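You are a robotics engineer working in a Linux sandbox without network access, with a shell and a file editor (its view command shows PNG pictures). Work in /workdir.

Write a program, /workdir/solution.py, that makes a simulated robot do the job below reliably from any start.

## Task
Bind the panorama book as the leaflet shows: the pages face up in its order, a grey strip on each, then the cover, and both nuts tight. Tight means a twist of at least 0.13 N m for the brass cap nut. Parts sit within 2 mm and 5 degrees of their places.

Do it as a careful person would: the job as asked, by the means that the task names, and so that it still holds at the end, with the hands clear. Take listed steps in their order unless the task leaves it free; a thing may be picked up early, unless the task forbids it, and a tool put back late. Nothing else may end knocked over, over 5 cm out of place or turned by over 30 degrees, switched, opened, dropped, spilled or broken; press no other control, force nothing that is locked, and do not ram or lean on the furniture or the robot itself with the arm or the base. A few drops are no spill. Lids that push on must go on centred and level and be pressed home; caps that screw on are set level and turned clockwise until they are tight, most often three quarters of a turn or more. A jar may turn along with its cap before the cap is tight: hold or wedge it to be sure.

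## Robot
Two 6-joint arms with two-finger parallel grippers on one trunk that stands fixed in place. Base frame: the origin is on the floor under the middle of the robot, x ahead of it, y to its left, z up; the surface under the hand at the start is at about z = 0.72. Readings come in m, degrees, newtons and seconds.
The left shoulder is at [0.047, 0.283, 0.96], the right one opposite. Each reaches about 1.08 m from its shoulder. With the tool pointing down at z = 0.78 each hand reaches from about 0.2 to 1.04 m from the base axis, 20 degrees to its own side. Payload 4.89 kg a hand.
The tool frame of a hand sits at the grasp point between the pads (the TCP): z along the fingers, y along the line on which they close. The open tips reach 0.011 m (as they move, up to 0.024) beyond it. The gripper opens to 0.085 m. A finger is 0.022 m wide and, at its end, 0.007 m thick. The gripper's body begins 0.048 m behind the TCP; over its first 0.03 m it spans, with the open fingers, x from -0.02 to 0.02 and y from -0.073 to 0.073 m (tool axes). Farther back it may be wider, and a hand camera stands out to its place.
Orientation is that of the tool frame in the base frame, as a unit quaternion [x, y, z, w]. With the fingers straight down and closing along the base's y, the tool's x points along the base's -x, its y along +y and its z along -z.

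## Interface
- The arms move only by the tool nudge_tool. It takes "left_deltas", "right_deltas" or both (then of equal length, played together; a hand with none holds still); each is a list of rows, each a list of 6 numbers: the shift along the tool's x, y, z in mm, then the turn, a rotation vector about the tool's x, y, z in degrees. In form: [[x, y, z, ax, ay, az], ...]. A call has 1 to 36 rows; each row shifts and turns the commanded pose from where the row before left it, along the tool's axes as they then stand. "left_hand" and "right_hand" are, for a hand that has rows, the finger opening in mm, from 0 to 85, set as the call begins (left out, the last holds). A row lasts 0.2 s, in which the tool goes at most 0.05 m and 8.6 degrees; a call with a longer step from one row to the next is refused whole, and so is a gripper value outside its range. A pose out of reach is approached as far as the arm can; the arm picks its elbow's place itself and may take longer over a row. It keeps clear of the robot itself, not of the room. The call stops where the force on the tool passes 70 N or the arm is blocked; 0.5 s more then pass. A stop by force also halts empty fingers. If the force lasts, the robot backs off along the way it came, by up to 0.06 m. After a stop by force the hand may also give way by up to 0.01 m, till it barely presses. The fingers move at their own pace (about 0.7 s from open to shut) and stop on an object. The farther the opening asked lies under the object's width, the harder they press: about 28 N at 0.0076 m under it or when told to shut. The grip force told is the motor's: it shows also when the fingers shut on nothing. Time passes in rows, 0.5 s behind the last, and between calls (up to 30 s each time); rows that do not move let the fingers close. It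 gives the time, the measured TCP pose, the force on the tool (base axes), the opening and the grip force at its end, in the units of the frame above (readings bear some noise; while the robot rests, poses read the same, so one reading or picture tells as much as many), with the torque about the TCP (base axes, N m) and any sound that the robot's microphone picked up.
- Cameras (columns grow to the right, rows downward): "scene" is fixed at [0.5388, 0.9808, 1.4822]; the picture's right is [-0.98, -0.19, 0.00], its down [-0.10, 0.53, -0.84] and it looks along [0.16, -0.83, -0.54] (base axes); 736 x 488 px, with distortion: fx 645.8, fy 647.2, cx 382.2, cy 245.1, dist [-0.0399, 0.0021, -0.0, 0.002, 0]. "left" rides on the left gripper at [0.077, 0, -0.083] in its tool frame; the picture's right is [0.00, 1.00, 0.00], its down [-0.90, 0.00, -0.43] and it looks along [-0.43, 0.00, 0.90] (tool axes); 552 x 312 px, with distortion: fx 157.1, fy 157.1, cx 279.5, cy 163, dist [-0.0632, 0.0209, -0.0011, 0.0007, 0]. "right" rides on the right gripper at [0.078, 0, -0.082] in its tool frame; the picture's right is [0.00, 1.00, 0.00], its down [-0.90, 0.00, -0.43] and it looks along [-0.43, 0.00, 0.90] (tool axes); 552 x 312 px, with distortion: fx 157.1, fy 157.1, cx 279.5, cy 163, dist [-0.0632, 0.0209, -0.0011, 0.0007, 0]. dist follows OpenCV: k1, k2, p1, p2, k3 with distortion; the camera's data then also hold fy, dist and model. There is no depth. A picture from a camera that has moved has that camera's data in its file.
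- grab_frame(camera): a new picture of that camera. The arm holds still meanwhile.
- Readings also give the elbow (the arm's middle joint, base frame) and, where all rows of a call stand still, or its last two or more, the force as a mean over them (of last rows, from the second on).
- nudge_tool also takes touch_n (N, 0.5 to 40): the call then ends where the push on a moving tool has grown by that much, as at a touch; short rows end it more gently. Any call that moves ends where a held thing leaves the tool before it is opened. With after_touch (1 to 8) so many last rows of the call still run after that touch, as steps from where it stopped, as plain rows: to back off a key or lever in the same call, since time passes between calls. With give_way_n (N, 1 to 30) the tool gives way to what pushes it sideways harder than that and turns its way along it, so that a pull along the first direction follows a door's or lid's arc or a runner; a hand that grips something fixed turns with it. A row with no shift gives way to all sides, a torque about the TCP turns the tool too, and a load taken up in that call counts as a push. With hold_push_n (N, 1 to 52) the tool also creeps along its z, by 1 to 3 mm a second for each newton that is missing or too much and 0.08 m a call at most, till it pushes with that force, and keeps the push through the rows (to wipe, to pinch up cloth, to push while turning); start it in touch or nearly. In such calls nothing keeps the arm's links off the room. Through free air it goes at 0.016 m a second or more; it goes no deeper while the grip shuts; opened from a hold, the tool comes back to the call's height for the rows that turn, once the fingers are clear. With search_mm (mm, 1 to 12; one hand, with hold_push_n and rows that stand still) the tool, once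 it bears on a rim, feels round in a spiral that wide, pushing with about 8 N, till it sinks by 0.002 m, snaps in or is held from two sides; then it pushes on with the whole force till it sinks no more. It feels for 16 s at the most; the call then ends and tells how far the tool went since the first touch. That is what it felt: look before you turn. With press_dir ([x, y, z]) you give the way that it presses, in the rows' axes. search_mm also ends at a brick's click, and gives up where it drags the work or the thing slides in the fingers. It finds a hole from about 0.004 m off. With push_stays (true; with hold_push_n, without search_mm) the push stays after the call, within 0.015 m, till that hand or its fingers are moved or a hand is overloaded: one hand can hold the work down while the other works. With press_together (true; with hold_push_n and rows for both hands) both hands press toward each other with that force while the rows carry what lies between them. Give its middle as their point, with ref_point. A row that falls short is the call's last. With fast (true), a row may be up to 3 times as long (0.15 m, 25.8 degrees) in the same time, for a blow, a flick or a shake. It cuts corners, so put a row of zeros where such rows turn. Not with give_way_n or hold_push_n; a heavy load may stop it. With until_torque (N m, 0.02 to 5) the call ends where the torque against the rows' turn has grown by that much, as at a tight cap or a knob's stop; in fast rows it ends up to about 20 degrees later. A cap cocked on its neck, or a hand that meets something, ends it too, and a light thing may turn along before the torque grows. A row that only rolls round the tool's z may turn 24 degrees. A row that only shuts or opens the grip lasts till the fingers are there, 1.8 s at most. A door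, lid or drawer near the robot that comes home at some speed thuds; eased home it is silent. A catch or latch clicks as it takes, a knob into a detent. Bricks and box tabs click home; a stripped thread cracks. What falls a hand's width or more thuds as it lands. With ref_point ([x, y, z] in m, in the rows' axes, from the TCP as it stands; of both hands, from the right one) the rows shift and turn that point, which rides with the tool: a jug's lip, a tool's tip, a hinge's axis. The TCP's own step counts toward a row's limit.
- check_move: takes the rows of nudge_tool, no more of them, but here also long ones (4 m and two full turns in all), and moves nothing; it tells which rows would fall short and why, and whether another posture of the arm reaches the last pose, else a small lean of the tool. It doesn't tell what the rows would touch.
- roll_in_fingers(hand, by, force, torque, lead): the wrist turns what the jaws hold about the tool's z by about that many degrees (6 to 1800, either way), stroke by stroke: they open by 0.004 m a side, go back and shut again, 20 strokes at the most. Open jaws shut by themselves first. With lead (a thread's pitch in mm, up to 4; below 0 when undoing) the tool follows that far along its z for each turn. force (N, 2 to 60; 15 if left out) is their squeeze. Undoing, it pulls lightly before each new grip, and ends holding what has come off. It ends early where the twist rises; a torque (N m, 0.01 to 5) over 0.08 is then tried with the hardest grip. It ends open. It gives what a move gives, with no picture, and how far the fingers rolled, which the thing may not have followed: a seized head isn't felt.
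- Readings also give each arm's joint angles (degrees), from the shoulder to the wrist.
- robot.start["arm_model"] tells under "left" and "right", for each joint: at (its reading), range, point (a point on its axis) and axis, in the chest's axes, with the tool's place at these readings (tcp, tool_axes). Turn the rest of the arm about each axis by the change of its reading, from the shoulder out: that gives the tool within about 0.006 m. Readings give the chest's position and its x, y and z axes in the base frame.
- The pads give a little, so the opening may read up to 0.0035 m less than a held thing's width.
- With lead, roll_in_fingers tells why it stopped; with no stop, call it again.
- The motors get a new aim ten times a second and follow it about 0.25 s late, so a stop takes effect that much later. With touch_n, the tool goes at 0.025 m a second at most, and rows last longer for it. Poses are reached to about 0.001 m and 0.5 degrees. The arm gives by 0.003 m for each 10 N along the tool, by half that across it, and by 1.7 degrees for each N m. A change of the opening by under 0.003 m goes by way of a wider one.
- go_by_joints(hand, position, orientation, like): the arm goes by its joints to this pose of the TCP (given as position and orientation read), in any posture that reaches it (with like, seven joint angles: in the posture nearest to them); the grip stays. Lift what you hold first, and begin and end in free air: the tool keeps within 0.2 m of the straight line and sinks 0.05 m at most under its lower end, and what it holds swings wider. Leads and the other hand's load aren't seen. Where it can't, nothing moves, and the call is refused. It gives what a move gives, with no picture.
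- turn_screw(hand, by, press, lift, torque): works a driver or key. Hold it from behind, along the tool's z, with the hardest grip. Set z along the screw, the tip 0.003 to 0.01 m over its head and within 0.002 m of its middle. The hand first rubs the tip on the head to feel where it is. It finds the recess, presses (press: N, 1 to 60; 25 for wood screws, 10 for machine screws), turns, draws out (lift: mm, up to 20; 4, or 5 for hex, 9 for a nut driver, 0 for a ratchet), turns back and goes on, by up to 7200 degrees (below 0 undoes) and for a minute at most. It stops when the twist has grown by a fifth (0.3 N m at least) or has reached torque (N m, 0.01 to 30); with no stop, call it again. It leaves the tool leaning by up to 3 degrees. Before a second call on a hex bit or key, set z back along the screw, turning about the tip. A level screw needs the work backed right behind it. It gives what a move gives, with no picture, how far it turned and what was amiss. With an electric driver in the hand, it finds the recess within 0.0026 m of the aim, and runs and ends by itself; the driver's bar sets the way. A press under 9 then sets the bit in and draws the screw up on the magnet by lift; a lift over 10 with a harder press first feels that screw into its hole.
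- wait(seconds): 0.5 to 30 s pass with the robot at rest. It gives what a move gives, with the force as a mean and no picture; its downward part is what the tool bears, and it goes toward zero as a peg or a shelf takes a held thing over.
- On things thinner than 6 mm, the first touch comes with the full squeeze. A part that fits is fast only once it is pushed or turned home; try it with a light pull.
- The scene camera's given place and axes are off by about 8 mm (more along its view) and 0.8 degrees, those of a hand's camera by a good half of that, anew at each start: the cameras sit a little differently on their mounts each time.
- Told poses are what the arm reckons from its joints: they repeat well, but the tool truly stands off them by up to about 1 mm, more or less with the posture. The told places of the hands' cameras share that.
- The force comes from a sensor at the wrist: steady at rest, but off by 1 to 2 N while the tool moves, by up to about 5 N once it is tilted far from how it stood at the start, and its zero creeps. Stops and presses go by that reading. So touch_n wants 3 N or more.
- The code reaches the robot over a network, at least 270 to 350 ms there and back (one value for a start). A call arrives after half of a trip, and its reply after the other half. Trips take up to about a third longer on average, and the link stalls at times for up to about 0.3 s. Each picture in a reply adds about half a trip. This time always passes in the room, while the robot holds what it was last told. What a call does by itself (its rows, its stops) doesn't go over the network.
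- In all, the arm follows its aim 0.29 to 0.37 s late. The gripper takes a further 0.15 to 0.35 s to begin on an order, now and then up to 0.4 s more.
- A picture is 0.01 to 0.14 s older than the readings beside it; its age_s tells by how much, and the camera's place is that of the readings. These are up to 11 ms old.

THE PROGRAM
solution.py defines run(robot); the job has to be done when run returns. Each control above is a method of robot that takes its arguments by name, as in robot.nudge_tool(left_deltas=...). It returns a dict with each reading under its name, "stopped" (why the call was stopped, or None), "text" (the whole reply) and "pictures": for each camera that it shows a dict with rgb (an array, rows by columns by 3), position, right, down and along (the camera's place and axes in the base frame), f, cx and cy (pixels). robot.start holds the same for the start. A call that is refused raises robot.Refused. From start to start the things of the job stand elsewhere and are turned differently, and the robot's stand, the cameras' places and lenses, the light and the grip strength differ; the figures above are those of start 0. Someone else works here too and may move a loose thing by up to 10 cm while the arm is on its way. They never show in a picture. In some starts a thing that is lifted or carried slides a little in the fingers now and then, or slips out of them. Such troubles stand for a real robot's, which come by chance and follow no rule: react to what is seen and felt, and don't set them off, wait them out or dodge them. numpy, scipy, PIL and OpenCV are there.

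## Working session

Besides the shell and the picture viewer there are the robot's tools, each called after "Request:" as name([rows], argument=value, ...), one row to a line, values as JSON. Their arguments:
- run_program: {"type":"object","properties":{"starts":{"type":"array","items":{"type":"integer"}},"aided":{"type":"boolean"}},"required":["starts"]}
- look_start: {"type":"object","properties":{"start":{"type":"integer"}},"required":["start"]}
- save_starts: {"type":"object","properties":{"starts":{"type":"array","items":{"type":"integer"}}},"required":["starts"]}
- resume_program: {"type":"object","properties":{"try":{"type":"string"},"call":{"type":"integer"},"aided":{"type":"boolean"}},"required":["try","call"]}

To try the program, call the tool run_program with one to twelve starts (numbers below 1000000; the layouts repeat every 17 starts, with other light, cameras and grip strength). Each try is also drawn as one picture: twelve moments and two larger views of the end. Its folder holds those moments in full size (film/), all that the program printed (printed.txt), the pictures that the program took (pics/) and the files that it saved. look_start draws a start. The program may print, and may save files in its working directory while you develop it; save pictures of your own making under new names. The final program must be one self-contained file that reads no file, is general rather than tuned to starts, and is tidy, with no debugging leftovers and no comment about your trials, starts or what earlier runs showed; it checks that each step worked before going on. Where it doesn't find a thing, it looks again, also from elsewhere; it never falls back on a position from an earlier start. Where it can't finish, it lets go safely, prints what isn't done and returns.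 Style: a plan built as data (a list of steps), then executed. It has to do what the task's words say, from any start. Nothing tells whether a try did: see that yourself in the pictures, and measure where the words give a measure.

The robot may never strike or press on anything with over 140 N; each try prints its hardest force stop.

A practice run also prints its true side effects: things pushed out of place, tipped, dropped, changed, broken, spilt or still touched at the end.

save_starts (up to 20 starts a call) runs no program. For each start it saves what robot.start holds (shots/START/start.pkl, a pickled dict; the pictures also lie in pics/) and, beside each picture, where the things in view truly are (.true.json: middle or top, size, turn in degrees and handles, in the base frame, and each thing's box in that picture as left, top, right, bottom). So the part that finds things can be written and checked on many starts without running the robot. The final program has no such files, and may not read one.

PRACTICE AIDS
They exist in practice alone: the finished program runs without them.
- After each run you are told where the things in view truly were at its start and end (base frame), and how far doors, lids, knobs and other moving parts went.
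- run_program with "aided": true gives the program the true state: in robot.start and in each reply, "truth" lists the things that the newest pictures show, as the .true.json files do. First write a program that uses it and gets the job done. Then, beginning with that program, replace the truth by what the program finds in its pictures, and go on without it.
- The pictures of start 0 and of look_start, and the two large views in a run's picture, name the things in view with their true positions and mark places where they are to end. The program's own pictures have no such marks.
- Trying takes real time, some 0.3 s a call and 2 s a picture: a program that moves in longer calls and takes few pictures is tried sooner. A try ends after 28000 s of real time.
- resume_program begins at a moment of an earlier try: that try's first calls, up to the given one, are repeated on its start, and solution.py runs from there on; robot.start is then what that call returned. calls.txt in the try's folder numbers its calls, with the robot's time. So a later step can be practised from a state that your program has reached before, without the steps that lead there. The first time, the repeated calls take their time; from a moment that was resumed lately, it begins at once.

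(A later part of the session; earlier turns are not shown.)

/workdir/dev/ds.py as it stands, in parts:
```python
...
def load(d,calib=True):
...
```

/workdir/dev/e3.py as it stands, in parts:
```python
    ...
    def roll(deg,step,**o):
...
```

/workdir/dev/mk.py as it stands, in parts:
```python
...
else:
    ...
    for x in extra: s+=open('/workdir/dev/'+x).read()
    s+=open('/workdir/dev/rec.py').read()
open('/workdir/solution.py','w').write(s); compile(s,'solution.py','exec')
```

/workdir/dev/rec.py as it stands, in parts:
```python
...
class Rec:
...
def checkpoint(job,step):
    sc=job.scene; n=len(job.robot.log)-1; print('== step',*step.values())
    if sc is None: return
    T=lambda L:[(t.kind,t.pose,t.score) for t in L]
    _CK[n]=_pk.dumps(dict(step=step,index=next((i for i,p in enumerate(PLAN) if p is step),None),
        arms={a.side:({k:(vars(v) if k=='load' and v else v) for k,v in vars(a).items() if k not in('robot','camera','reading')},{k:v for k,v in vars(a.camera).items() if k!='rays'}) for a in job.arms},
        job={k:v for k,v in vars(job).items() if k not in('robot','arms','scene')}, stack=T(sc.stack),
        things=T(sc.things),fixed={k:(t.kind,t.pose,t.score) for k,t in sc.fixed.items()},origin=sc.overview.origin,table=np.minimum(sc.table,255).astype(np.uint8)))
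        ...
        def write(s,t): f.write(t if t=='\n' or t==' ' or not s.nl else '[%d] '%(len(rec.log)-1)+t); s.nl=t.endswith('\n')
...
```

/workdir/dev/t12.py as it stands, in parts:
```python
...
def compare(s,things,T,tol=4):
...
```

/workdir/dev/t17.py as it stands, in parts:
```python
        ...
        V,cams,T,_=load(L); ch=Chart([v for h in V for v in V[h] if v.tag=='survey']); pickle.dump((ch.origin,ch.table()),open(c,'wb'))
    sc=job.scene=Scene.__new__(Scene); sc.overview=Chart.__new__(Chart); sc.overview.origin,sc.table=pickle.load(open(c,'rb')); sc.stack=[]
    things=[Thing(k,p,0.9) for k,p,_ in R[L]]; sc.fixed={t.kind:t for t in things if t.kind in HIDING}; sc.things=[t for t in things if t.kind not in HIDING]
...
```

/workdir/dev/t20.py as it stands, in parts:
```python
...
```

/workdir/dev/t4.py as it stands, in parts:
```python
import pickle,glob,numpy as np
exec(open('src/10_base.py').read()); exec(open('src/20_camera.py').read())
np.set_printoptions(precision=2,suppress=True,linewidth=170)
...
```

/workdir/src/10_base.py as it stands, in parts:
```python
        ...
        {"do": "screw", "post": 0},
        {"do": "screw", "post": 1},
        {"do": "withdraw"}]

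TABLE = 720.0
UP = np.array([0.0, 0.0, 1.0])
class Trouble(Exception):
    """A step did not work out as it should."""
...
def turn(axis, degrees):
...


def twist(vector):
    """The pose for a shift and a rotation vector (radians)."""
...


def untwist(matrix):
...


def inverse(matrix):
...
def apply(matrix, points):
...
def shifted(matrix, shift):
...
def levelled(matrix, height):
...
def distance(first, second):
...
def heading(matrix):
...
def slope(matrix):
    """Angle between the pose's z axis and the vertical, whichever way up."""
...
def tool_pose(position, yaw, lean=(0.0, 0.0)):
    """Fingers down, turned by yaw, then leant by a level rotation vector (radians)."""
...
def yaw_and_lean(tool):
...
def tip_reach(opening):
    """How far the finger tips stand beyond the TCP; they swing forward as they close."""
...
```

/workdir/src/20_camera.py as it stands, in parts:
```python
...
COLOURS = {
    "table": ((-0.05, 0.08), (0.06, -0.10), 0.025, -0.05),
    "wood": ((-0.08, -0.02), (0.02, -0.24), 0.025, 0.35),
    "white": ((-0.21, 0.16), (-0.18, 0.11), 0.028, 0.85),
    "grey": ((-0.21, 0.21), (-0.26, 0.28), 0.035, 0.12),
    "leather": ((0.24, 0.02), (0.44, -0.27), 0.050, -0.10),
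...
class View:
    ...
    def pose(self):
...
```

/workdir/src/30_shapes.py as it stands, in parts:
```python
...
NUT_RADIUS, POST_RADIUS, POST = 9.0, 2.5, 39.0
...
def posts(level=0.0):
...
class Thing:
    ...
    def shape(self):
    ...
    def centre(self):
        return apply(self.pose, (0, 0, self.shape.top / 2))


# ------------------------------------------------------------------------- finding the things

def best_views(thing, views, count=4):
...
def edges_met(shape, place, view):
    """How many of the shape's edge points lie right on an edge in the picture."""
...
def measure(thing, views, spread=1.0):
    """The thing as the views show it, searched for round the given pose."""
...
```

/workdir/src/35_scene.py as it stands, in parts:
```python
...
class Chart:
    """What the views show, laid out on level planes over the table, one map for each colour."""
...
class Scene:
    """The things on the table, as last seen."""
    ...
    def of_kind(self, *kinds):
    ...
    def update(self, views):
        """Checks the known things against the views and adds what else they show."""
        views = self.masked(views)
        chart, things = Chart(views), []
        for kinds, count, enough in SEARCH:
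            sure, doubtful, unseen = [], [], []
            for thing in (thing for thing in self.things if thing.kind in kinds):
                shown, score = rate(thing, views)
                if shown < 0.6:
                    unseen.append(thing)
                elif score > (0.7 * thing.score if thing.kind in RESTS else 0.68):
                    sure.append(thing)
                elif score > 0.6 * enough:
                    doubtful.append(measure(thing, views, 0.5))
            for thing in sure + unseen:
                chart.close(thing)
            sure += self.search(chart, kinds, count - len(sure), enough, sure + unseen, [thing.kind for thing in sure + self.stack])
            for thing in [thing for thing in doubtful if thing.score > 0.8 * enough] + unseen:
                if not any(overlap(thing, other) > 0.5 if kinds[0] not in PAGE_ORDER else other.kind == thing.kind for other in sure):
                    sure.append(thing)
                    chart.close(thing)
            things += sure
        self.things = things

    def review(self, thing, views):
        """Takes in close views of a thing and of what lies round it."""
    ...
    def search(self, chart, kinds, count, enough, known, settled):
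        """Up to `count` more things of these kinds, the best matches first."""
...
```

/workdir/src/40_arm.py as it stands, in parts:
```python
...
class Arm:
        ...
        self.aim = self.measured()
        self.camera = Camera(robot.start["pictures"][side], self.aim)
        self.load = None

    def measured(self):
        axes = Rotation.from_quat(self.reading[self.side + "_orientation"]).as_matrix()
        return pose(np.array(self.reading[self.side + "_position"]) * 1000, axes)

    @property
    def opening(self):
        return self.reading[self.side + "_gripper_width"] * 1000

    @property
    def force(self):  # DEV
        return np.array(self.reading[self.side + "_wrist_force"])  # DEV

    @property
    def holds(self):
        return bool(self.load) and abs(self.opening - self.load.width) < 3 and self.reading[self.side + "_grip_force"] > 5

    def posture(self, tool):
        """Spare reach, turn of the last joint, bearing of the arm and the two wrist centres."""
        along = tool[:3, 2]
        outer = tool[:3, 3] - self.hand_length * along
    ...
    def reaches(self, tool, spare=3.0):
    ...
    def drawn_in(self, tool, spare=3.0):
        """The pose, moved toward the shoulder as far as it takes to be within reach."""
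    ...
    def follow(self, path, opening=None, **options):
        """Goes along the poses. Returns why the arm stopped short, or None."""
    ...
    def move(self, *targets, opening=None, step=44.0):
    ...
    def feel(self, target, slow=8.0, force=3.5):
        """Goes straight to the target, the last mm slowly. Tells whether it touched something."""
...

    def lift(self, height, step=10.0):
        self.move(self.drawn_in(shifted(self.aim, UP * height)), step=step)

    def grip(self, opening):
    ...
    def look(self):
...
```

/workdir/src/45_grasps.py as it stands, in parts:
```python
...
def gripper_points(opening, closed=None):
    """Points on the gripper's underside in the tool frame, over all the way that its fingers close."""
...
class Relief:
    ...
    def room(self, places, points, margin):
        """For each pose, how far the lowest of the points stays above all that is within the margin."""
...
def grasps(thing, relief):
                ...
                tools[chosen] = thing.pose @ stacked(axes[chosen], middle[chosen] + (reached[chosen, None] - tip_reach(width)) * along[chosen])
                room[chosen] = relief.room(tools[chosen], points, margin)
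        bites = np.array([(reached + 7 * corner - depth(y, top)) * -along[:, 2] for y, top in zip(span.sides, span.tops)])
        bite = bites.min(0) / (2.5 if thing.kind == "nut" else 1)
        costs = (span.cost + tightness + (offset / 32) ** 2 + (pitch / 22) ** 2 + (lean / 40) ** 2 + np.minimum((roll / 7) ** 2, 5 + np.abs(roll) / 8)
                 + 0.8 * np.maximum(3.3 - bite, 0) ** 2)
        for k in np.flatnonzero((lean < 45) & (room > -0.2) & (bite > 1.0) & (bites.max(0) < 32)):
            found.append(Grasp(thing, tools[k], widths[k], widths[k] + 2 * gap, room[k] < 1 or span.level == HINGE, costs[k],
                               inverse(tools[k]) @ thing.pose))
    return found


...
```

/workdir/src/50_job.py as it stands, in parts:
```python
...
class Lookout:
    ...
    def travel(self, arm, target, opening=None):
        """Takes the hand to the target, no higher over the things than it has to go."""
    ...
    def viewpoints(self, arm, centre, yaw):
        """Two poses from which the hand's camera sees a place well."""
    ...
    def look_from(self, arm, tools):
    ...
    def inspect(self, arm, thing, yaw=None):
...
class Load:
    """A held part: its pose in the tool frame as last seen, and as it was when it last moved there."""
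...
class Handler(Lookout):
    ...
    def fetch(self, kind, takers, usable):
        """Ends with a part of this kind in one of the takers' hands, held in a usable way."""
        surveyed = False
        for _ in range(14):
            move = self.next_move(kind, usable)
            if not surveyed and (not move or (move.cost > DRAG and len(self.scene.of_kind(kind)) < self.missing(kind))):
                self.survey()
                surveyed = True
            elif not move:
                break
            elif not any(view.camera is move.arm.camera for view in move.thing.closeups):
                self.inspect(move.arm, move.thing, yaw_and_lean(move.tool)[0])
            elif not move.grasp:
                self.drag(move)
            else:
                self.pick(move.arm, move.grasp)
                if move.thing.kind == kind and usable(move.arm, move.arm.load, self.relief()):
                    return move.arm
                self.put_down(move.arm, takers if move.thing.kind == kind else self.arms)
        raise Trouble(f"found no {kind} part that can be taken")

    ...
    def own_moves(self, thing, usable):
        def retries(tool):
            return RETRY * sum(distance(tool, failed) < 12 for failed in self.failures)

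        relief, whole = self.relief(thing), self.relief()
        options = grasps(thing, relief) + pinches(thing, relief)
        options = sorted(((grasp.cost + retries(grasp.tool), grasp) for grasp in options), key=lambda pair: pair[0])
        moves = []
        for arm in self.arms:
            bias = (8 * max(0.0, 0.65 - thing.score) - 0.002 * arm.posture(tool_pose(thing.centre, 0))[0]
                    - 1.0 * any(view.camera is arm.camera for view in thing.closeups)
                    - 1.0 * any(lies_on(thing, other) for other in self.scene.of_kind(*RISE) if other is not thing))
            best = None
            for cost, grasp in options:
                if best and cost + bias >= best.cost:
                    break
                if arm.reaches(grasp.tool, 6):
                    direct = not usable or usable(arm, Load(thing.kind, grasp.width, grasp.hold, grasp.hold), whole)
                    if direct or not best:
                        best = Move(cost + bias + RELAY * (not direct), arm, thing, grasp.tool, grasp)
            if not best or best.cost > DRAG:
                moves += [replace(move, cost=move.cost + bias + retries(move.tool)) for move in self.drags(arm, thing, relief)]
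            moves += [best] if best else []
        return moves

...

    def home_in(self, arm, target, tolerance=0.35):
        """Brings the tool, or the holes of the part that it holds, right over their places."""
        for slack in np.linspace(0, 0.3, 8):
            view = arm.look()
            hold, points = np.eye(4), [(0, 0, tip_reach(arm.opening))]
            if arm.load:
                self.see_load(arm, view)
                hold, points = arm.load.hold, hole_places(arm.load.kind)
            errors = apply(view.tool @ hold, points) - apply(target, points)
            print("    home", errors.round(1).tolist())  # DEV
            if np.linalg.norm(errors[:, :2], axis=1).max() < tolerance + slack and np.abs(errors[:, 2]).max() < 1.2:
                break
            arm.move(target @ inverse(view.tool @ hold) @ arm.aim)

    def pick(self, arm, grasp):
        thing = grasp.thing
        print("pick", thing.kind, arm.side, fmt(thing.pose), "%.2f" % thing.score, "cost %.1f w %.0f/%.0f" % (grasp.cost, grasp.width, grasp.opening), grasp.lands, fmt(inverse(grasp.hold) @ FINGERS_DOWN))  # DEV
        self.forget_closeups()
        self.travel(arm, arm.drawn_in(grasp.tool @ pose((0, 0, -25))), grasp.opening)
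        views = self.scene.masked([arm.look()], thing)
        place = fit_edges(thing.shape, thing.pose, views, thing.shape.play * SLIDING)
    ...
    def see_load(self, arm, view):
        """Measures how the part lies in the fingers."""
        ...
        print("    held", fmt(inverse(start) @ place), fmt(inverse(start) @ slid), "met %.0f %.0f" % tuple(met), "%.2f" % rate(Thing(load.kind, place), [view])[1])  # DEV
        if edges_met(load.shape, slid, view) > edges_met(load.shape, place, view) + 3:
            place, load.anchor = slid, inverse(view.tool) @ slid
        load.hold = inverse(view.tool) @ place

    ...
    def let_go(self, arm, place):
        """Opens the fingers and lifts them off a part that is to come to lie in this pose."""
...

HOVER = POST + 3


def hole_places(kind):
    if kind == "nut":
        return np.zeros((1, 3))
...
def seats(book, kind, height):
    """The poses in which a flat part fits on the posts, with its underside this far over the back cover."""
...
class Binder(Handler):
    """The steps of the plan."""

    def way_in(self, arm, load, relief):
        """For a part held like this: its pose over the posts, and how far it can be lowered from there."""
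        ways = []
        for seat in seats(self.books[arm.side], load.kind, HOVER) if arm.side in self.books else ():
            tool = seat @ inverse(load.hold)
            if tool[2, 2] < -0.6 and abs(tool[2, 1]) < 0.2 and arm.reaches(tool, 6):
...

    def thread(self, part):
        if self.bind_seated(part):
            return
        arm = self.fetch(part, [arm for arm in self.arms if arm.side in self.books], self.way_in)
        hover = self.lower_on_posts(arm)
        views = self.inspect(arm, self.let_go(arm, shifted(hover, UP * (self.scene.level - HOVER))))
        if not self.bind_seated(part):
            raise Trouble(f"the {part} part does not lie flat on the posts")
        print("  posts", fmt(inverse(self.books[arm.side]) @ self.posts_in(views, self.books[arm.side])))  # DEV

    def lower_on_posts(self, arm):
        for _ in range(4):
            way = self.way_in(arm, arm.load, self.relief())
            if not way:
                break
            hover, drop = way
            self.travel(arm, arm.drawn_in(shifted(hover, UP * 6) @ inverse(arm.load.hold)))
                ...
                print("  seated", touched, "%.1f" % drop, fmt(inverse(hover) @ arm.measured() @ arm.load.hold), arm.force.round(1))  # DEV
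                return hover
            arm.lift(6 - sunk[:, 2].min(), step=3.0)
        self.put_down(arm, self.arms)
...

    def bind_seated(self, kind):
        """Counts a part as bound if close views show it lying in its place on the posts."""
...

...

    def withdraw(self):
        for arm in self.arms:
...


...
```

```bash
cd /workdir; python3 - <<'EOF'
import re
p='src/50_job.py'; s=open(p).read()
a=s.index('    def home_in('); b=s.index('    def pick(')
s=s[:a]+'''    def home_in(self, arm, target, tolerance=0.45):
        """Brings the tool, or the holes of the part that it holds, right over their places."""
        for slack in (0.0, 0.0, 0.1, 0.2, 0.35, 0.5, np.inf):
            view = arm.look()
            hold, points = np.eye(4), [(0, 0, tip_reach(arm.opening))]
            if arm.load:
                self.see_load(arm, view)
                hold, points = arm.load.hold, hole_places(arm.load.kind)
            errors = apply(view.tool @ hold, points) - apply(target, points)
            print("    home", errors.round(1).tolist())  # DEV
            if max(np.linalg.norm(errors[:, :2], axis=1).max(), np.abs(errors[:, 2]).max() - 0.8) < tolerance + slack:
                return
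            correction = untwist(inverse(view.tool) @ target @ inverse(hold))
            arm.move(arm.aim @ twist(correction * np.r_[np.where(np.abs(correction[:3]) < 2, 0.7, 1), 0.8, 0.8, 0.8]))

'''+s[b:]
s=s.replace('''        if edges_met(load.shape, slid, view) > edges_met(load.shape, place, view) + 3:
''','''        if load.kind == "nut" and distance(slid, start) > 1.6:
            arm.load = replace(load, kind="nut", slid=True)
        if edges_met(load.shape, slid, view) > edges_met(load.shape, place, view) + 3:
''') if False else s
a=s.index('    def thread(self'); b=s.index('    def lower_on_posts(')
s=s[:a]+'''    def thread(self, part):
        if any(self.bind(thing) for thing in self.scene.of_kind(part) if thing.score > 0.6):
            return
        arm = self.fetch(part, [arm for arm in self.arms if arm.side in self.books], self.way_in)
        seat = self.lower_on_posts(arm)
        thing = self.let_go(arm, seat)
        for _ in range(2):
            thing.closeups = self.look_from(arm, self.viewpoints(arm, thing.centre, yaw_and_lean(arm.aim)[0] + 90 * bool(thing.closeups)))
            seen = measure(Thing(part, seat), thing.closeups, 0.5)
            thing.pose, thing.score = seen.pose, seen.score
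            if thing.score > 0.45 and self.bind(thing):
                return
        self.scene.review(thing, thing.closeups)
        raise Trouble(f"the {part} part does not lie flat on the posts")

'''+s[b:]
s=s.replace('''                return hover
''','''                return shifted(hover, UP * (self.scene.level - HOVER))
''')
a=s.index('    def bind_seated('); b=s.index('    def withdraw(')
s=s[:a]+'''    def bind(self, thing):
        """Counts a part as bound if close views show it lying in its place on the posts."""
        holes = hole_places(thing.kind)
        for arm in self.arms:
            if arm.side in self.books and thing.seen_by(arm.camera):
                for seat in seats(self.books[arm.side], thing.kind, self.scene.level):
                    errors = np.abs(apply(thing.pose, holes) - apply(seat, holes)).max(0)
                    if errors[0] < 20: print("  seat", errors.round(1), "%.2f" % thing.score)  # DEV
                    if errors.max() < 3.5:
                        self.scene.things.remove(thing)
                        self.scene.stack.append(Thing(thing.kind, seat))
                        return True
        return False

    def over_post(self, arm, post, height):
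        """The tool upright over a post, with its tips this far over the back cover and the wrist wound back."""
        tool = tool_pose(apply(self.books[arm.side], hole_places("cover")[post] + UP * (height + tip_reach(NUT_WIDTH))), 0)
        return tool @ turn("z", arm.posture(tool)[1] - STROKE / 2)

    def turners(self, post):
        """The arms that have reach and room to turn a nut on a post, the best first."""
        arms, relief = [], self.relief()
        for arm in (arm for arm in self.arms if arm.side in self.books):
            tools = [self.over_post(arm, post, HOVER) @ turn("z", angle) for angle in range(0, 360, 10)]
            if arm.reaches(self.over_post(arm, post, self.scene.level), 4) and relief.room(tools, gripper_points(NUT_WIDTH + 9), 2).min() > 0:
                arms.append((-arm.posture(tools[0])[0], len(arms), arm))
        if not arms:
            raise Trouble("the post is out of reach")
        return [arm for *_, arm in sorted(arms)]

    def screw(self, post):
        if post not in self.nuts:
            self.start_nut(post)
        for _ in range(8):
            if self.take_nut(post, NUT_WIDTH - 3.5).roll(STROKE, 23, until_torque=0.08):
                break
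        self.tighten(post)

    def start_nut(self, post):
        """Sets a nut level on a post and gives it its first turn under a light push."""
        turners = self.turners(post)
        arm = self.fetch("nut", turners, lambda arm, load, relief: arm in turners and slope(load.hold) < 1.5)
        hover = shifted(self.over_post(arm, post, 0) @ pose(-arm.load.hold[:3, 3]) @ arm.load.hold, UP * (HOVER - tip_reach(NUT_WIDTH)))
        self.travel(arm, arm.drawn_in(shifted(hover, UP * 6) @ inverse(arm.load.hold)))
        self.home_in(arm, hover)
        if distance(arm.load.hold, arm.load.anchor) > 1.3 or arm.load.slid:
            raise Trouble("the nut has slid in the fingers")
        touched = arm.feel(shifted(arm.aim, -UP * 9), slow=10)
        before = arm.measured()
        print("  nut touch", touched, (before @ arm.load.hold - hover)[:3, 3].round(1))  # DEV
        if not touched:
            raise Trouble("the nut did not meet the post")
        axis = pose((arm.aim @ arm.load.hold)[:3, 3])
        path = [axis @ turn("z", -angle) @ inverse(axis) @ arm.aim for angle in np.linspace(0, 300, 37)]
        binds = arm.follow(path, hold_push_n=4, until_torque=0.1)
        arm.aim = arm.measured()
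        print("  nut start", binds, (arm.aim - before)[:3, 3].round(1), arm.force.round(1))  # DEV
        if binds:
            arm.roll(arm.posture(arm.aim)[1] - STROKE / 2 - 5, 8)
            raise Trouble("the nut binds on the post")
        self.nuts[post], arm.load = arm, None
        self.scene.stack.append(Thing("nut", levelled(hover, self.books[arm.side][2, 3] + self.scene.level)))

    def take_nut(self, post, opening):
        """Takes a new grip on the nut on a post, with the wrist wound back. Returns the arm."""
        arm = self.nuts[post]
        tool = self.over_post(arm, post, self.scene.level + 4)
        if distance(arm.aim, tool) > 15:
            self.travel(arm, arm.drawn_in(shifted(tool, UP * 22)), NUT_WIDTH + 9)
            arm.move(shifted(tool, UP * 18))
            if arm.feel(tool):
                raise Trouble("the fingers came down on something")
        else:
            arm.grip(NUT_WIDTH + 9)
            arm.roll(arm.posture(arm.aim)[1] - STROKE / 2, 23)
            arm.aim = arm.measured()
            arm.move(tool)
        arm.grip(opening)
        if abs(arm.opening - NUT_WIDTH) > 2:
            arm.grip(NUT_WIDTH + 9)
            self.lose_nut(post)
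        return arm

    def tighten(self, post):
        """Turns a nut on in small steps, with the hardest grip, till its twist is well over what is asked."""
        arm = self.take_nut(post, 0)
        torques = [0.0]
        while len(torques) < 30 and np.mean(torques[-2:]) < TIGHT:
            arm.roll(5 if torques[-1] > 0.06 else 14, 2.5)
            torques.append(arm.torque)
        print("  torques", np.round(torques, 2).tolist())  # DEV
        arm.grip(NUT_WIDTH + 9)
        arm.lift(25)
        if max(torques) < TIGHT:
            raise Trouble("the nut does not get tight")

    def lose_nut(self, post):
        raise Trouble("the nut is not on the post")

'''+s[b:]
s=s.replace('''HOVER = POST + 3
''','''HOVER = POST + 3
NUT_WIDTH = 2 * NUT_RADIUS
STROKE = 320.0
TIGHT = 0.2
''')
s=s.replace('''    """The steps of the plan."""

''','''    """The steps of the plan."""

    def __init__(self, robot):
        super().__init__(robot)
        self.nuts = {}

''')
s=s.replace("any(view.camera is move.arm.camera for view in move.thing.closeups)","move.thing.seen_by(move.arm.camera)").replace("any(view.camera is arm.camera for view in thing.closeups)","thing.seen_by(arm.camera)")
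open(p,'w').write(s)
p='src/30_shapes.py'; s=open(p).read()
s=s.replace('''        return apply(self.pose, (0, 0, self.shape.top / 2))
''','''        return apply(self.pose, (0, 0, self.shape.top / 2))

    def seen_by(self, camera):
        return any(view.camera is camera for view in self.closeups)
''')
open(p,'w').write(s)
EOF
cd dev; time python3 t12.py 0 1 2 3 4 5 6 7 8 > /tmp/a.txt & python3 t12.py 9 10 11 12 13 14 15 16 > /tmp/b.txt; wait; cat /tmp/a.txt /tmp/b.txt; cat t19.py
```

```text
0 2.6 6.8 MISS strip [940. 146.]
1 3.1 7.4 nut[ 909. -123.] e[-4. -2. -0.] dy0 t0/0 s0.83
2 2.9 7.5 MISS strip [685. -84.]
3 2.7 9.9 
4 3.1 10.2 MISS strip [ 723. -137.]
5 2.6 11.3 leaflet[1053. -200.] e[1. 5. 0.] dy0 t0/0 s0.70; EXTRA rest [902. 532. 728.] 0.65
6 2.7 8.6 strip[ 621. -100.] e[0. 0. 1.] dy-0 t0/26 s0.76; MISS strip [781. -56.]
7 2.6 9.0 red[925. 170.] e[-1.  1.  5.] dy1 t0/1 s0.93; purple[810. 163.] e[-1.  0.  4.] dy1 t8/8 s0.91; short rest[ 761. -246.] e[10. -0.  0.] dy-0 t0/0 s0.82; rest[689.  17.] e[ 1. -9.  0.] dy-0 t0/0 s0.65
8 2.9 4.5 MISS strip [667. 149.]; MISS strip [711. -96.]
9 2.6 9.4 EXTRA nut [ 933. -332.  726.] 0.43
10 2.4 8.7 EXTRA nut [ 931. -315.  734.] 0.61
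11 2.7 13.4 
12 2.6 10.2 leaflet[992. -93.] e[ 1. -5.  0.] dy-0 t0/0 s0.82
13 2.7 9.3 strip[640.  24.] e[-42.  10.   2.] dy0 t6/6 s0.80; MISS strip [631. -62.]; EXTRA strip [ 568. -103.  745.] 0.55
14 2.6 9.0 
15 2.8 8.6 MISS rest [ 741. -294.]
16 2.6 7.0 MISS strip [ 670. -167.]
from ds import *
R=pickle.load(open('cache/ref.pkl','rb')); S={}
PTS={'strip':[('grey',lattice((-60,-30,-15,0,15,30,60),[0],[3.5]))],'cover':[('leather',lattice((-60,-30,0,30,60),[18,24],[4]))],'nut':[('brass',lattice((-4,0,4),(-4,0,4),[11.5]))]}
for c in PAGE_ORDER: PTS[c]=[('white',lattice((-60,-30,0,30,60),[19],[2])),(c,np.r_[lattice((-66,66),(-20,-10,0),[5.5])])]
for s in range(17):
    V,cams,T,_=load(s)
    for h in V:
        for k,p,sc in R[s]:
            if k not in PTS or sc<0.55: continue
            for w,v in best_views(Thing(k,p),V[h],6):
              for name,pts in PTS[k]:
                px=v.project(apply(p,pts))[None]; ok=sample(v.clear,px)[0]>0.99
                S.setdefault((name,h),[]).append((log_colours(sample(cv2.GaussianBlur(v.rgb,(0,0),0.6),px))-v.camera.tone)[0][ok])
for (n,h),A in sorted(S.items()):
    A=np.vstack(A); print(n,h[0],len(A),*[np.percentile(A[:,i],(3,15,50,85,97)) for i in range(3)])
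real	1m46.632s
user	1m45.587s
sys	0m0.650s
```

```bash
cd /workdir/dev; cat > t21.py <<'EOF'
from ds import *
import t12
V_={'old':dict(white=((-0.22,0.18),(-0.18,0.10),0.035,0.75),grey=((-0.20,0.20),(-0.26,0.28),0.04,-0.05)),
 'mid':dict(white=((-0.21,0.16),(-0.18,0.11),0.032,0.85),grey=((-0.20,0.20),(-0.26,0.28),0.04,0.05))}
t12.COLOURS.update(V_[sys.argv[1]])
for s in range(17):
    V,cams,T,_=t12.load(s); sv=[v for h in V for v in V[h] if v.tag=='survey']
    sc=t12.Scene(sv); sc.update(sv)
    print(s,'; '.join(t12.compare(s,sc.things+list(sc.fixed.values()),T)),flush=True)
EOF
python3 t21.py old > /tmp/a.txt & python3 t21.py mid > /tmp/b.txt; wait; cat /tmp/a.txt /tmp/b.txt
```

```text
0 MISS strip [940. 146.]
1 nut[ 909. -123.] e[-4. -2. -0.] dy0 t0/0 s0.83
2 MISS strip [685. -84.]
3 
4 MISS strip [ 723. -137.]
5 leaflet[1053. -200.] e[1. 6. 0.] dy0 t0/0 s0.73; EXTRA rest [902. 532. 728.] 0.65
6 MISS strip [781. -56.]; leaflet[1035.18   16.02] e[3. 3. 0.] dy-0 t0/0 s0.85
7 red[925. 170.] e[-1.  1.  5.] dy1 t0/1 s0.93; purple[810. 163.] e[-1.  0.  4.] dy1 t8/8 s0.92; short rest[ 761. -246.] e[10. -0.  0.] dy-0 t0/0 s0.82; rest[689.  17.] e[ 1. -9.  0.] dy-0 t0/0 s0.65
8 MISS strip [667. 149.]; MISS strip [711. -96.]
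9 
10 EXTRA nut [ 931. -315.  734.] 0.61
11 MISS strip [704. -81.]
12 leaflet[992. -93.] e[ 1. -5.  0.] dy-0 t0/0 s0.84
13 strip[640.  24.] e[-42.  10.   1.] dy0 t6/6 s0.73; MISS strip [631. -62.]; strip[ 718. -445.] e[-4. -6. -3.] dy0 t13/9 s0.73; EXTRA strip [ 568. -103.  745.] 0.46
14 
15 MISS rest [ 741. -294.]
16 MISS strip [ 670. -167.]; leaflet[1022.13 -113.02] e[1. 5. 0.] dy0 t0/0 s0.74
0 MISS strip [940. 146.]
1 nut[ 909. -123.] e[-4. -2. -0.] dy0 t0/0 s0.83
2 MISS strip [685. -84.]
3 
4 MISS strip [ 723. -137.]
5 leaflet[1053. -200.] e[1. 6. 0.] dy0 t0/0 s0.67; EXTRA nut [1004.  505.  726.] 0.41; EXTRA rest [902. 532. 728.] 0.65
6 strip[ 621. -100.] e[0. 0. 2.] dy-0 t0/22 s0.74; MISS strip [781. -56.]
7 red[925. 170.] e[-1.  1.  5.] dy1 t0/1 s0.92; purple[810. 163.] e[-1.  0.  4.] dy1 t8/8 s0.91; short rest[ 761. -246.] e[10. -0.  0.] dy-0 t0/0 s0.82; rest[689.  17.] e[ 1. -9.  0.] dy-0 t0/0 s0.65
8 MISS strip [667. 149.]; MISS strip [711. -96.]
9 
10 EXTRA nut [ 931. -315.  734.] 0.61
11 
12 leaflet[992. -93.] e[ 1. -5.  0.] dy-0 t0/0 s0.81
13 strip[640.  24.] e[-42.  10.   2.] dy0 t6/6 s0.79; MISS strip [631. -62.]; EXTRA strip [ 568. -103.  745.] 0.54
14 
15 MISS rest [ 741. -294.]
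16 MISS strip [ 670. -167.]
```

```bash
cd /workdir; python3 - <<'EOF'
p='src/35_scene.py'; s=open(p).read()
s=s.replace('''            sure += self.search(chart, kinds, count - len(sure), enough, sure + unseen, [thing.kind for thing in sure + self.stack])
''','''            known = sure + unseen + [thing for thing in things if thing.kind == "yellow" and "nut" in kinds]
            sure += self.search(chart, kinds, count - len(sure), enough, known, [thing.kind for thing in sure + self.stack])
''')
open(p,'w').write(s)
p='src/20_camera.py'; s=open(p).read()
s=s.replace('''(-0.18, 0.11), 0.028, 0.85)''','''(-0.18, 0.11), 0.032, 0.82)''').replace('''((-0.21, 0.21), (-0.26, 0.28), 0.035, 0.12)''','''((-0.20, 0.20), (-0.26, 0.28), 0.038, 0.03)''')
open(p,'w').write(s)
EOF
cd dev; python3 t20.py 013_start3 013_start11 | grep strip; python3 t12.py 6 10 11; python3 rl.py show 016 13 15 17 23 29 53 75
```

```text
013_start3 121 r strip 2.0 seat 0.58 fit 0.60 [0.5 0.1 0.5] tilt 2
013_start3 192 l strip 7.5 seat 0.79 fit 0.79 [0.9 1.8 1.2] tilt 2
013_start3 226 l strip 7.5 seat 0.80 fit 0.85 [0.3 1.4 3.8] tilt 1
013_start3 262 l strip 7.5 seat 0.82 fit 0.84 [0.8 0.5 3.2] tilt 1
013_start11 112 l strip 2.0 seat 0.80 fit 0.81 [0.4 0.2 0.5] tilt 7
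013_start11 171 l strip 7.5 seat 0.82 fit 0.80 [0.6 0.1 0.5] tilt 2
013_start11 234 r strip 13.0 seat 0.71 fit 0.70 [0.3 0.3 0.8] tilt 3
013_start11 340 r strip 18.5 seat 0.67 fit 0.64 [2.6 0.3 0.6] tilt 4
6 2.1 7.0 strip[ 621. -100.] e[0. 0. 2.] dy-0 t0/22 s0.73; MISS strip [781. -56.]
10 2.0 6.5 
11 2.1 9.6 
```

View /workdir/v/a.png

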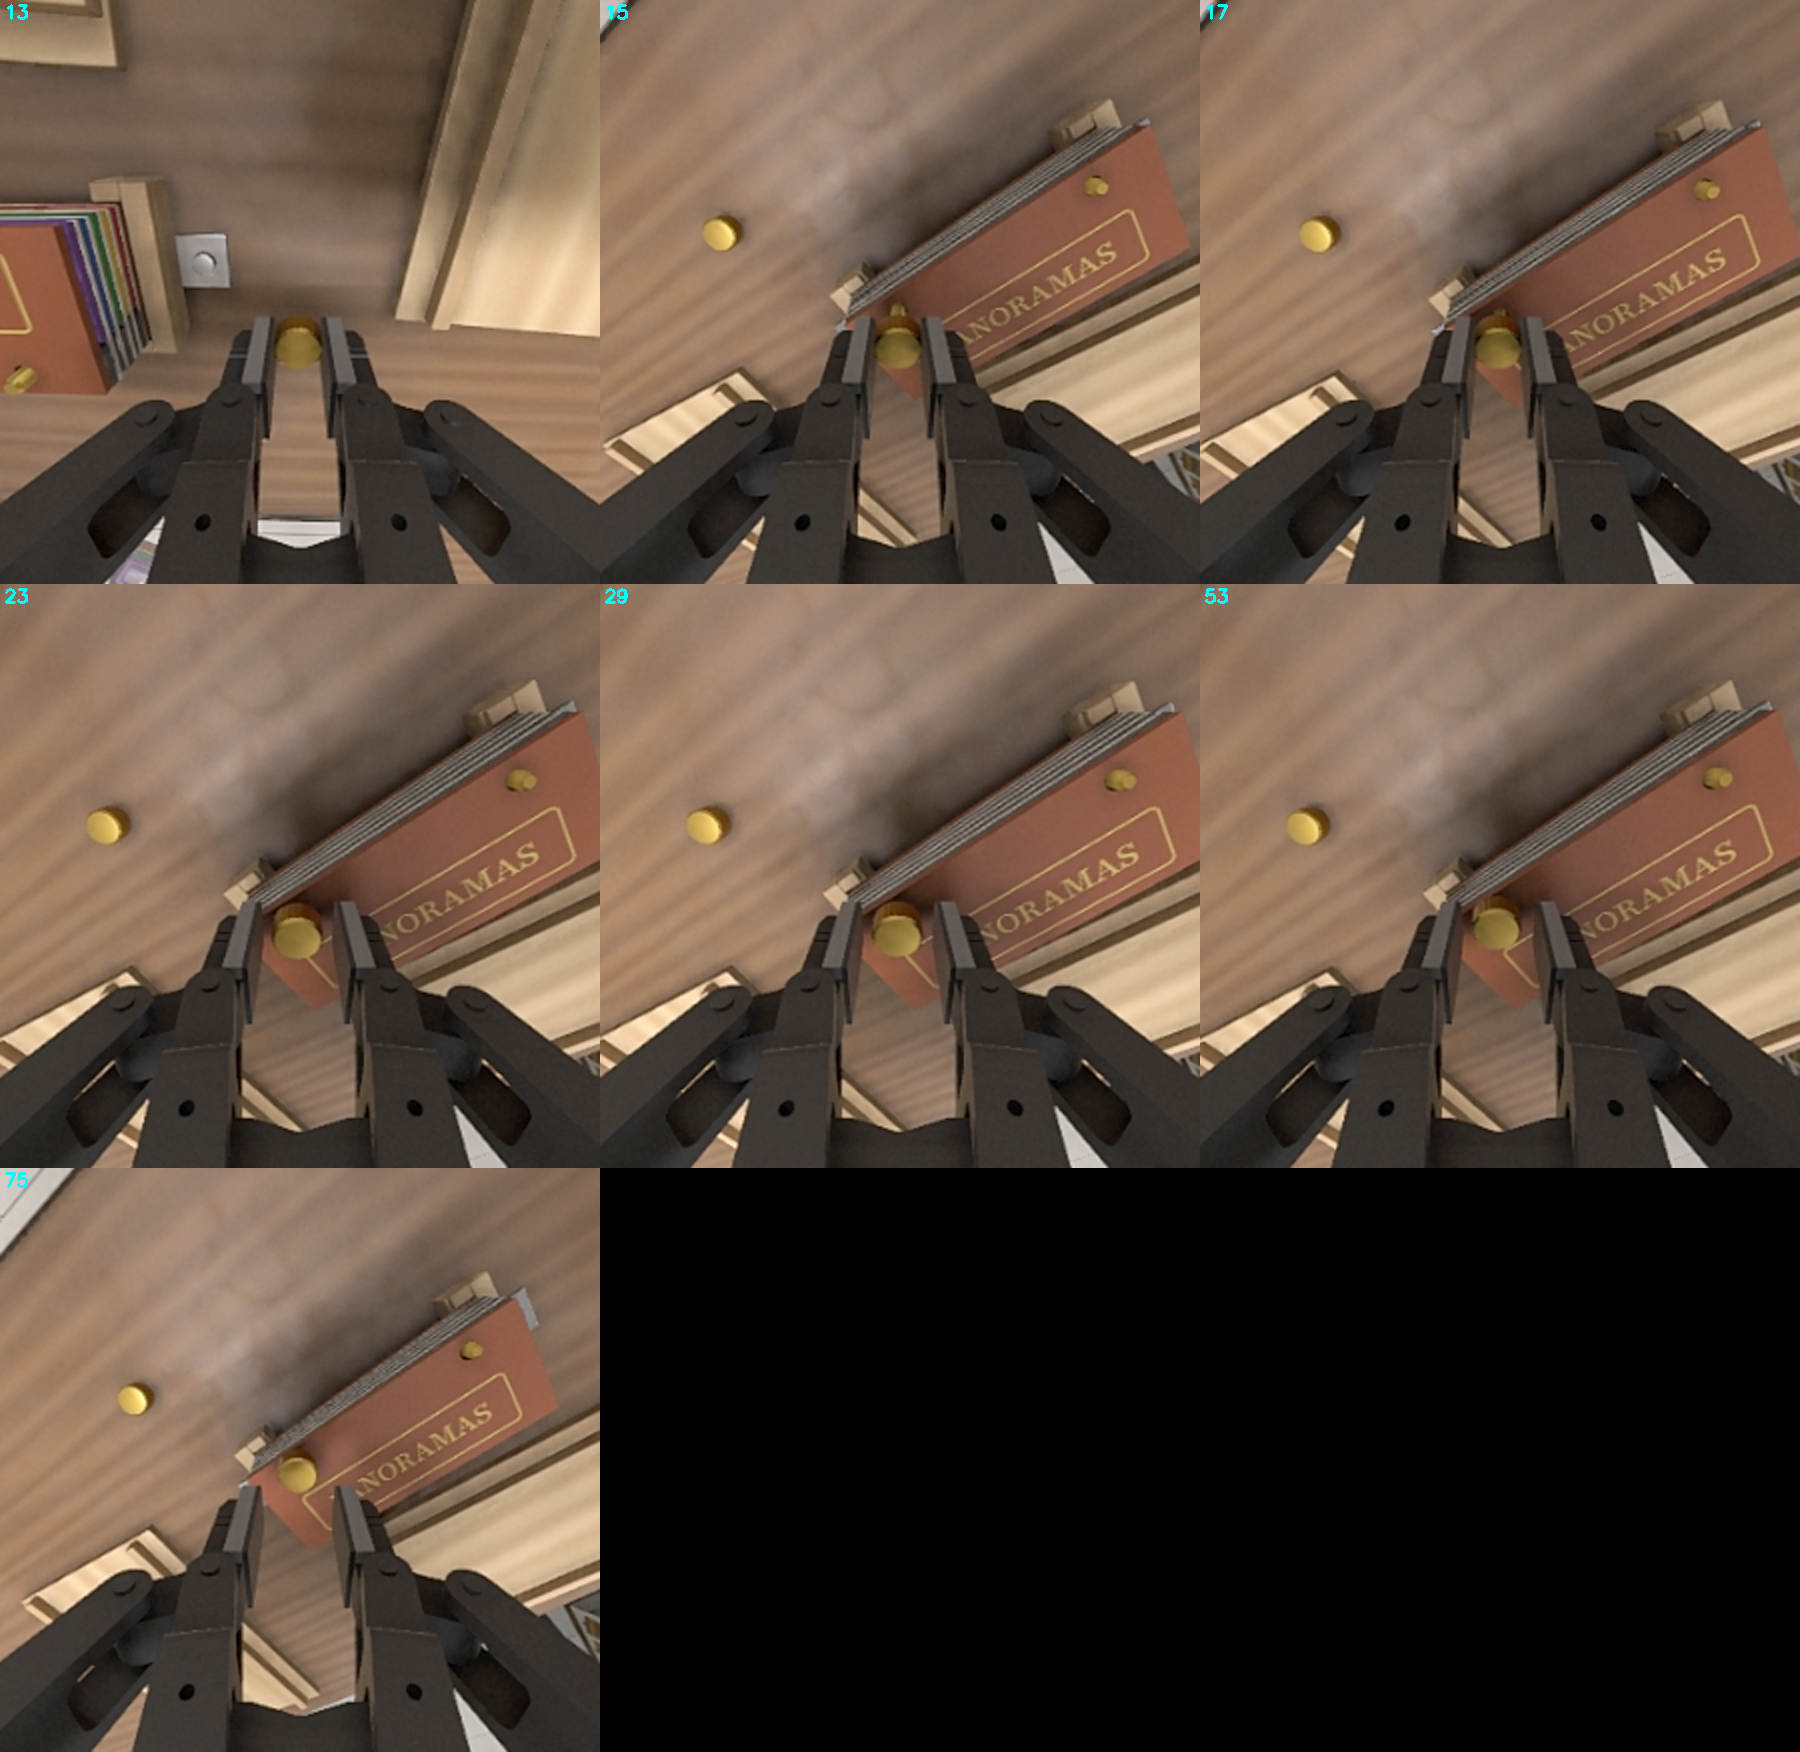

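```bash
cd /workdir; python3 - <<'EOF'
p='src/20_camera.py'; s=open(p).read()
s=s.replace('''(-0.18, 0.11), 0.032, 0.82)''','''(-0.18, 0.11), 0.030, 0.85)''').replace('''((-0.20, 0.20), (-0.26, 0.28), 0.038, 0.03)''','''((-0.21, 0.21), (-0.26, 0.28), 0.037, 0.10)''')
open(p,'w').write(s)
p='src/40_arm.py'; s=open(p).read()
s=s.replace('''    @property
    def force(self):  # DEV
''','''    @property
    def torque(self):
        """The twist on the tool about the vertical."""
        return self.reading[self.side + "_ft_torque"][2]

    @property  # DEV
    def force(self):  # DEV
''').replace('''_wrist_force"])  # DEV

''','''_wrist_force"])  # DEV
  # DEV
''')
s=s.replace('''    def lift(self''','''    def roll(self, degrees, step, **options):
        """Turns the hand about its own axis. Returns why it stopped short, or None."""
        angles = np.linspace(0, degrees, int(abs(degrees) / step) + 2)
        return self.follow([self.aim @ turn("z", angle) for angle in angles], **options)

    def lift(self''')
open(p,'w').write(s)
p='src/45_grasps.py'; s=open(p).read()
s=s.replace("inverse(tools[k]) @ thing.pose))","inverse(tools[k]) @ thing.pose @ turn(\"z\", spin[k])))")
open(p,'w').write(s)
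p='src/50_job.py'; s=open(p).read()
s=s.replace('''        if edges_met(load.shape, slid, view) > edges_met(load.shape, place, view) + 3:
''','''        if load.kind == "nut":
            place = slid
        elif edges_met(load.shape, slid, view) > edges_met(load.shape, place, view) + 3:
''')
a=s.index('    def screw(self'); b=s.index('    def withdraw(')
s=s[:a]+'''    def screw(self, post):
        if post not in self.nuts:
            self.start_nut(post)
        for _ in range(8):
            arm = self.take_nut(post, NUT_WIDTH - 3.5)
            if arm.roll(STROKE, 23, hold_push_n=3, until_torque=0.08):
                break
            print("  stroke", (arm.measured() - self.over_post(arm, post, self.scene.level))[:3, 3].round(1), arm.force.round(1), arm.torque)  # DEV
        self.tighten(post)

    def start_nut(self, post):
        """Sets a nut level on a post and gives it its first turn under a light push."""
        turners = self.turners(post)
        arm = self.fetch("nut", turners, lambda arm, load, relief: arm in turners and slope(load.hold) < 1.5)
        seat = (pose(apply(self.books[arm.side], hole_places("cover")[post] + UP * self.scene.level))
                @ turn("z", heading(self.over_post(arm, post, 0) @ arm.load.hold)))
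        hover = shifted(seat, UP * (HOVER - self.scene.level))
        self.travel(arm, arm.drawn_in(shifted(hover, UP * 6) @ inverse(arm.load.hold)))
        self.home_in(arm, hover)
        if distance(arm.load.hold, arm.load.anchor) > 1.5:
            raise Trouble("the nut has slid in the fingers")
        if not arm.feel(shifted(arm.aim, -UP * 9), slow=10):
            raise Trouble("the nut did not meet the post")
        print("  nut touch", (arm.measured() @ arm.load.hold - hover)[:3, 3].round(1), arm.force.round(1))  # DEV
        axis = pose((arm.aim @ arm.load.hold)[:3, 3])
        binds = arm.follow([axis @ turn("z", -angle) @ inverse(axis) @ arm.aim for angle in np.linspace(0, 300, 37)],
                           hold_push_n=4, until_torque=0.1)
        arm.aim = arm.measured()
        print("  nut start", binds, (arm.measured() @ arm.load.hold - hover)[:3, 3].round(1), arm.force.round(1))  # DEV
        if binds:
            arm.roll(arm.posture(arm.aim)[1] - STROKE / 2 - 6, 8)
            raise Trouble("the nut binds on the post")
        arm.load = None
        self.nuts[post] = Thing("nut", seat)
        self.scene.stack.append(self.nuts[post])

    def take_nut(self, post, opening):
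        """Takes a new grip on the nut on a post, with the wrist wound back. Returns the arm."""
        arm = self.turners(post)[0]
        tool = self.over_post(arm, post, self.scene.level + 5)
        if distance(arm.aim, tool) > 12:
            self.travel(arm, arm.drawn_in(shifted(tool, UP * 22)), NUT_WIDTH + 9)
            self.home_in(arm, shifted(tool, UP * 18), 1.0)
            if arm.feel(shifted(arm.aim, -UP * 18), slow=12):
                raise Trouble("the fingers came down on the nut")
        else:
            arm.grip(NUT_WIDTH + 9)
            arm.roll(arm.posture(arm.aim)[1] - STROKE / 2, 23)
            arm.aim = arm.measured()
            arm.move(tool)
        arm.grip(opening)
        if abs(arm.opening - NUT_WIDTH) > 2:
            nut = self.nuts.pop(post)
            self.scene.stack.remove(nut)
            arm.load = Load("nut", NUT_WIDTH, inverse(tool) @ nut.pose, np.eye(4))
            self.inspect(arm, self.let_go(arm, nut.pose))
            raise Trouble("the nut has come off the post")
        return arm

    def tighten(self, post):
        """Turns a nut on in small steps, with the hardest grip, till its twist is well over what is asked."""
        arm = self.take_nut(post, 0)
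        torques = [0.0]
        while len(torques) < 23 and np.mean(torques[-2:]) < TIGHT:
            arm.roll(5 if torques[-1] > 0.06 else 14, 2.5)
            torques.append(arm.torque)
        print("  torques", np.round(torques, 2).tolist())  # DEV
        arm.grip(NUT_WIDTH + 9)
        arm.lift(25)
        if np.mean(torques[-2:]) < TIGHT:
            raise Trouble("the nut does not get tight")

'''+s[b:]
s=s.replace('''        arm = self.fetch("nut", turners, lambda arm, load, relief: arm in turners and slope(load.hold) < 1.5)
''','''        arm = self.fetch("nut", turners, lambda arm, load, relief: arm in turners and slope(load.hold) < 1.5)
''')
s=s.replace('''        arm = self.turners(post)[0]
        tool = self.over_post(arm, post, self.scene.level + 5)
''','''        arm = min(self.turners(post), key=lambda arm: distance(arm.aim, self.nuts[post].pose) > 100)
        tool = self.over_post(arm, post, self.scene.level + 5)
''')
open(p,'w').write(s)
p='src/10_base.py'; s=open(p).read()
s=s.replace('''        {"do": "screw", "post": 1},
''','''        {"do": "screw", "post": 1},
        {"do": "tighten", "post": 0},
''')
open(p,'w').write(s)
p='dev/rec.py'; s=open(p).read()
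s=s.replace("job={k:v for k,v in vars(job).items() if k not in('robot','arms','scene')}","nuts={k:sc.stack.index(v) for k,v in job.nuts.items()}, job={k:v for k,v in vars(job).items() if k not in('robot','arms','scene','nuts')}")
s=s.replace("    sc.overview=Chart.__new__","    job.nuts={k:sc.stack[v] for k,v in ck.get('nuts',{}).items()}\n    sc.overview=Chart.__new__")
open(p,'w').write(s)
EOF
cat dev/t17.py; python3 dev/mk.py 013_start2 378; python3 - <<'EOF'
import pickle
C=pickle.load(open('/workdir/runs/013_start2/ck.pkl','rb')); c=pickle.loads(C[378]); print(c['index'],c['step'])
EOF
```

```text
from ds import *
import builtins
class FakeRobot:
    class Refused(Exception): pass
R=pickle.load(open('cache/ref.pkl','rb'))
import ds; ds.checkpoint=lambda *a:None
class Dry(Binder):
    def travel(s,arm,target,opening=None):
        if not arm.reaches(target,0): s.notes.append('UNREACH%.0f'%arm.posture(target)[0])
        arm.aim=target
    def inspect(s,arm,thing,yaw=None):
        s.viewpoints(arm,thing.centre,yaw or 0); v=FakeRobot(); v.camera=arm.camera; thing.closeups=[v]; s.n+=1; return [v]
    def see_load(s,*a): pass
    def survey(s): s.notes.append('SURVEY')
    def posts_in(s,v,b): return b
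    def pick(s,arm,g):
        s.forget_closeups(); s.scene.things.remove(g.thing); arm.load=Load(g.thing.kind,g.width,g.hold,g.hold); arm.aim=g.tool
        s.notes.append('%s%s%.0f'%(g.thing.kind[:3],arm.side[0].upper(),g.cost)+('w%.0f'%g.width if g.width not in(16,18,56) else ''))
    def drag(s,m):
        t=m.thing; t.pose=shifted(levelled(t.pose,apply(t.pose,t.shape.corners)[:,2].min()),m.shift); s.notes.append('DRAG%s%s'%(t.centre.round(),m.shift.round())); s.forget_closeups()
    def let_go(s,arm,place):
        t=Thing(arm.load.kind,place,0.7); s.scene.things.append(t); arm.load=None
        if overlap(t,s.scene.fixed['book'])<0.5: s.notes.append('PUT%s'%place[:3,3].round())
        return t
    def lower_on_posts(s,arm): return s.way_in(arm,arm.load,s.relief())[0]
Arm.follow=lambda *a,**k:None; Arm.feel=lambda *a,**k:False; Arm.look=lambda s:None; Arm.move=lambda *a,**k:None
_p=print
for L in map(int,sys.argv[1:]) if sys.argv[1:] else range(17):
    r=FakeRobot(); r.start=pickle.load(open('/workdir/shots/0/start.pkl','rb')); job=Dry(r); job.notes=[]; job.n=0
    c='cache/table%d.pkl'%L
    if not os.path.exists(c):
        V,cams,T,_=load(L); ch=Chart([v for h in V for v in V[h] if v.tag=='survey']); pickle.dump((ch.origin,ch.table()),open(c,'wb'))
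    sc=job.scene=Scene.__new__(Scene); sc.overview=Chart.__new__(Chart); sc.overview.origin,sc.table=pickle.load(open(c,'rb')); sc.stack=[]
    things=[Thing(k,p,0.9) for k,p,_ in R[L]]; sc.fixed={t.kind:t for t in things if t.kind in HIDING}; sc.things=[t for t in things if t.kind not in HIDING]
    job.books={a.side:sc.fixed['book'].pose for a in job.arms if L!=5 or a.side=='right'}
    t0=time.time(); builtins.print=lambda *a,**k:job.notes.append(' '.join(map(str,a))) if a[0].startswith(('TROU','Stop')) else None
    try: execute(job,PLAN[1:])
    except SystemExit: pass
    finally: builtins.print=_p
    builtins.print=_p; print(L,'%.0fs'%(time.time()-t0),job.n,' '.join(job.notes),flush=True)
12 {'do': 'screw', 'post': 0}
```

```bash
cd /workdir; python3 - <<'EOF'
p='src/50_job.py'; s=open(p).read()
s=s.replace('tools = [self.over_post(arm, post, HOVER) @','tools = [self.over_post(arm, post, HOVER + 3) @')
open(p,'w').write(s)
p='dev/t17.py'; s=open(p).read()
s=s.replace("    def lower_on_posts(s,arm): return s.way_in(arm,arm.load,s.relief())[0]\n","""    def thread(s,part):
        arm=s.fetch(part,[a for a in s.arms if a.side in s.books],s.way_in); seat=shifted(s.way_in(arm,arm.load,s.relief())[0],UP*(s.scene.level-HOVER)); arm.load=None; s.scene.stack.append(Thing(part,seat))
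    def home_in(s,*a): pass
    def screw(s,post):
        T=s.turners(post); s.notes.append('T'+''.join('%s%.0f'%(a.side[0],a.posture(s.over_post(a,post,31))[0]) for a in T)); arm=s.fetch('nut',T,lambda a,l,r:a in T and slope(l.hold)<1.5); arm.load=None
        s.scene.stack.append(Thing('nut',pose(apply(s.books[arm.side],hole_places('cover')[post]+UP*31))))
    def tighten(s,post): s.turners(post)
""")
open(p,'w').write(s)
EOF
python3 dev/mk.py 013_start2 378; cd dev; (python3 t17.py > /tmp/t17.txt 2>&1 &)
```

```text
(no output)
```

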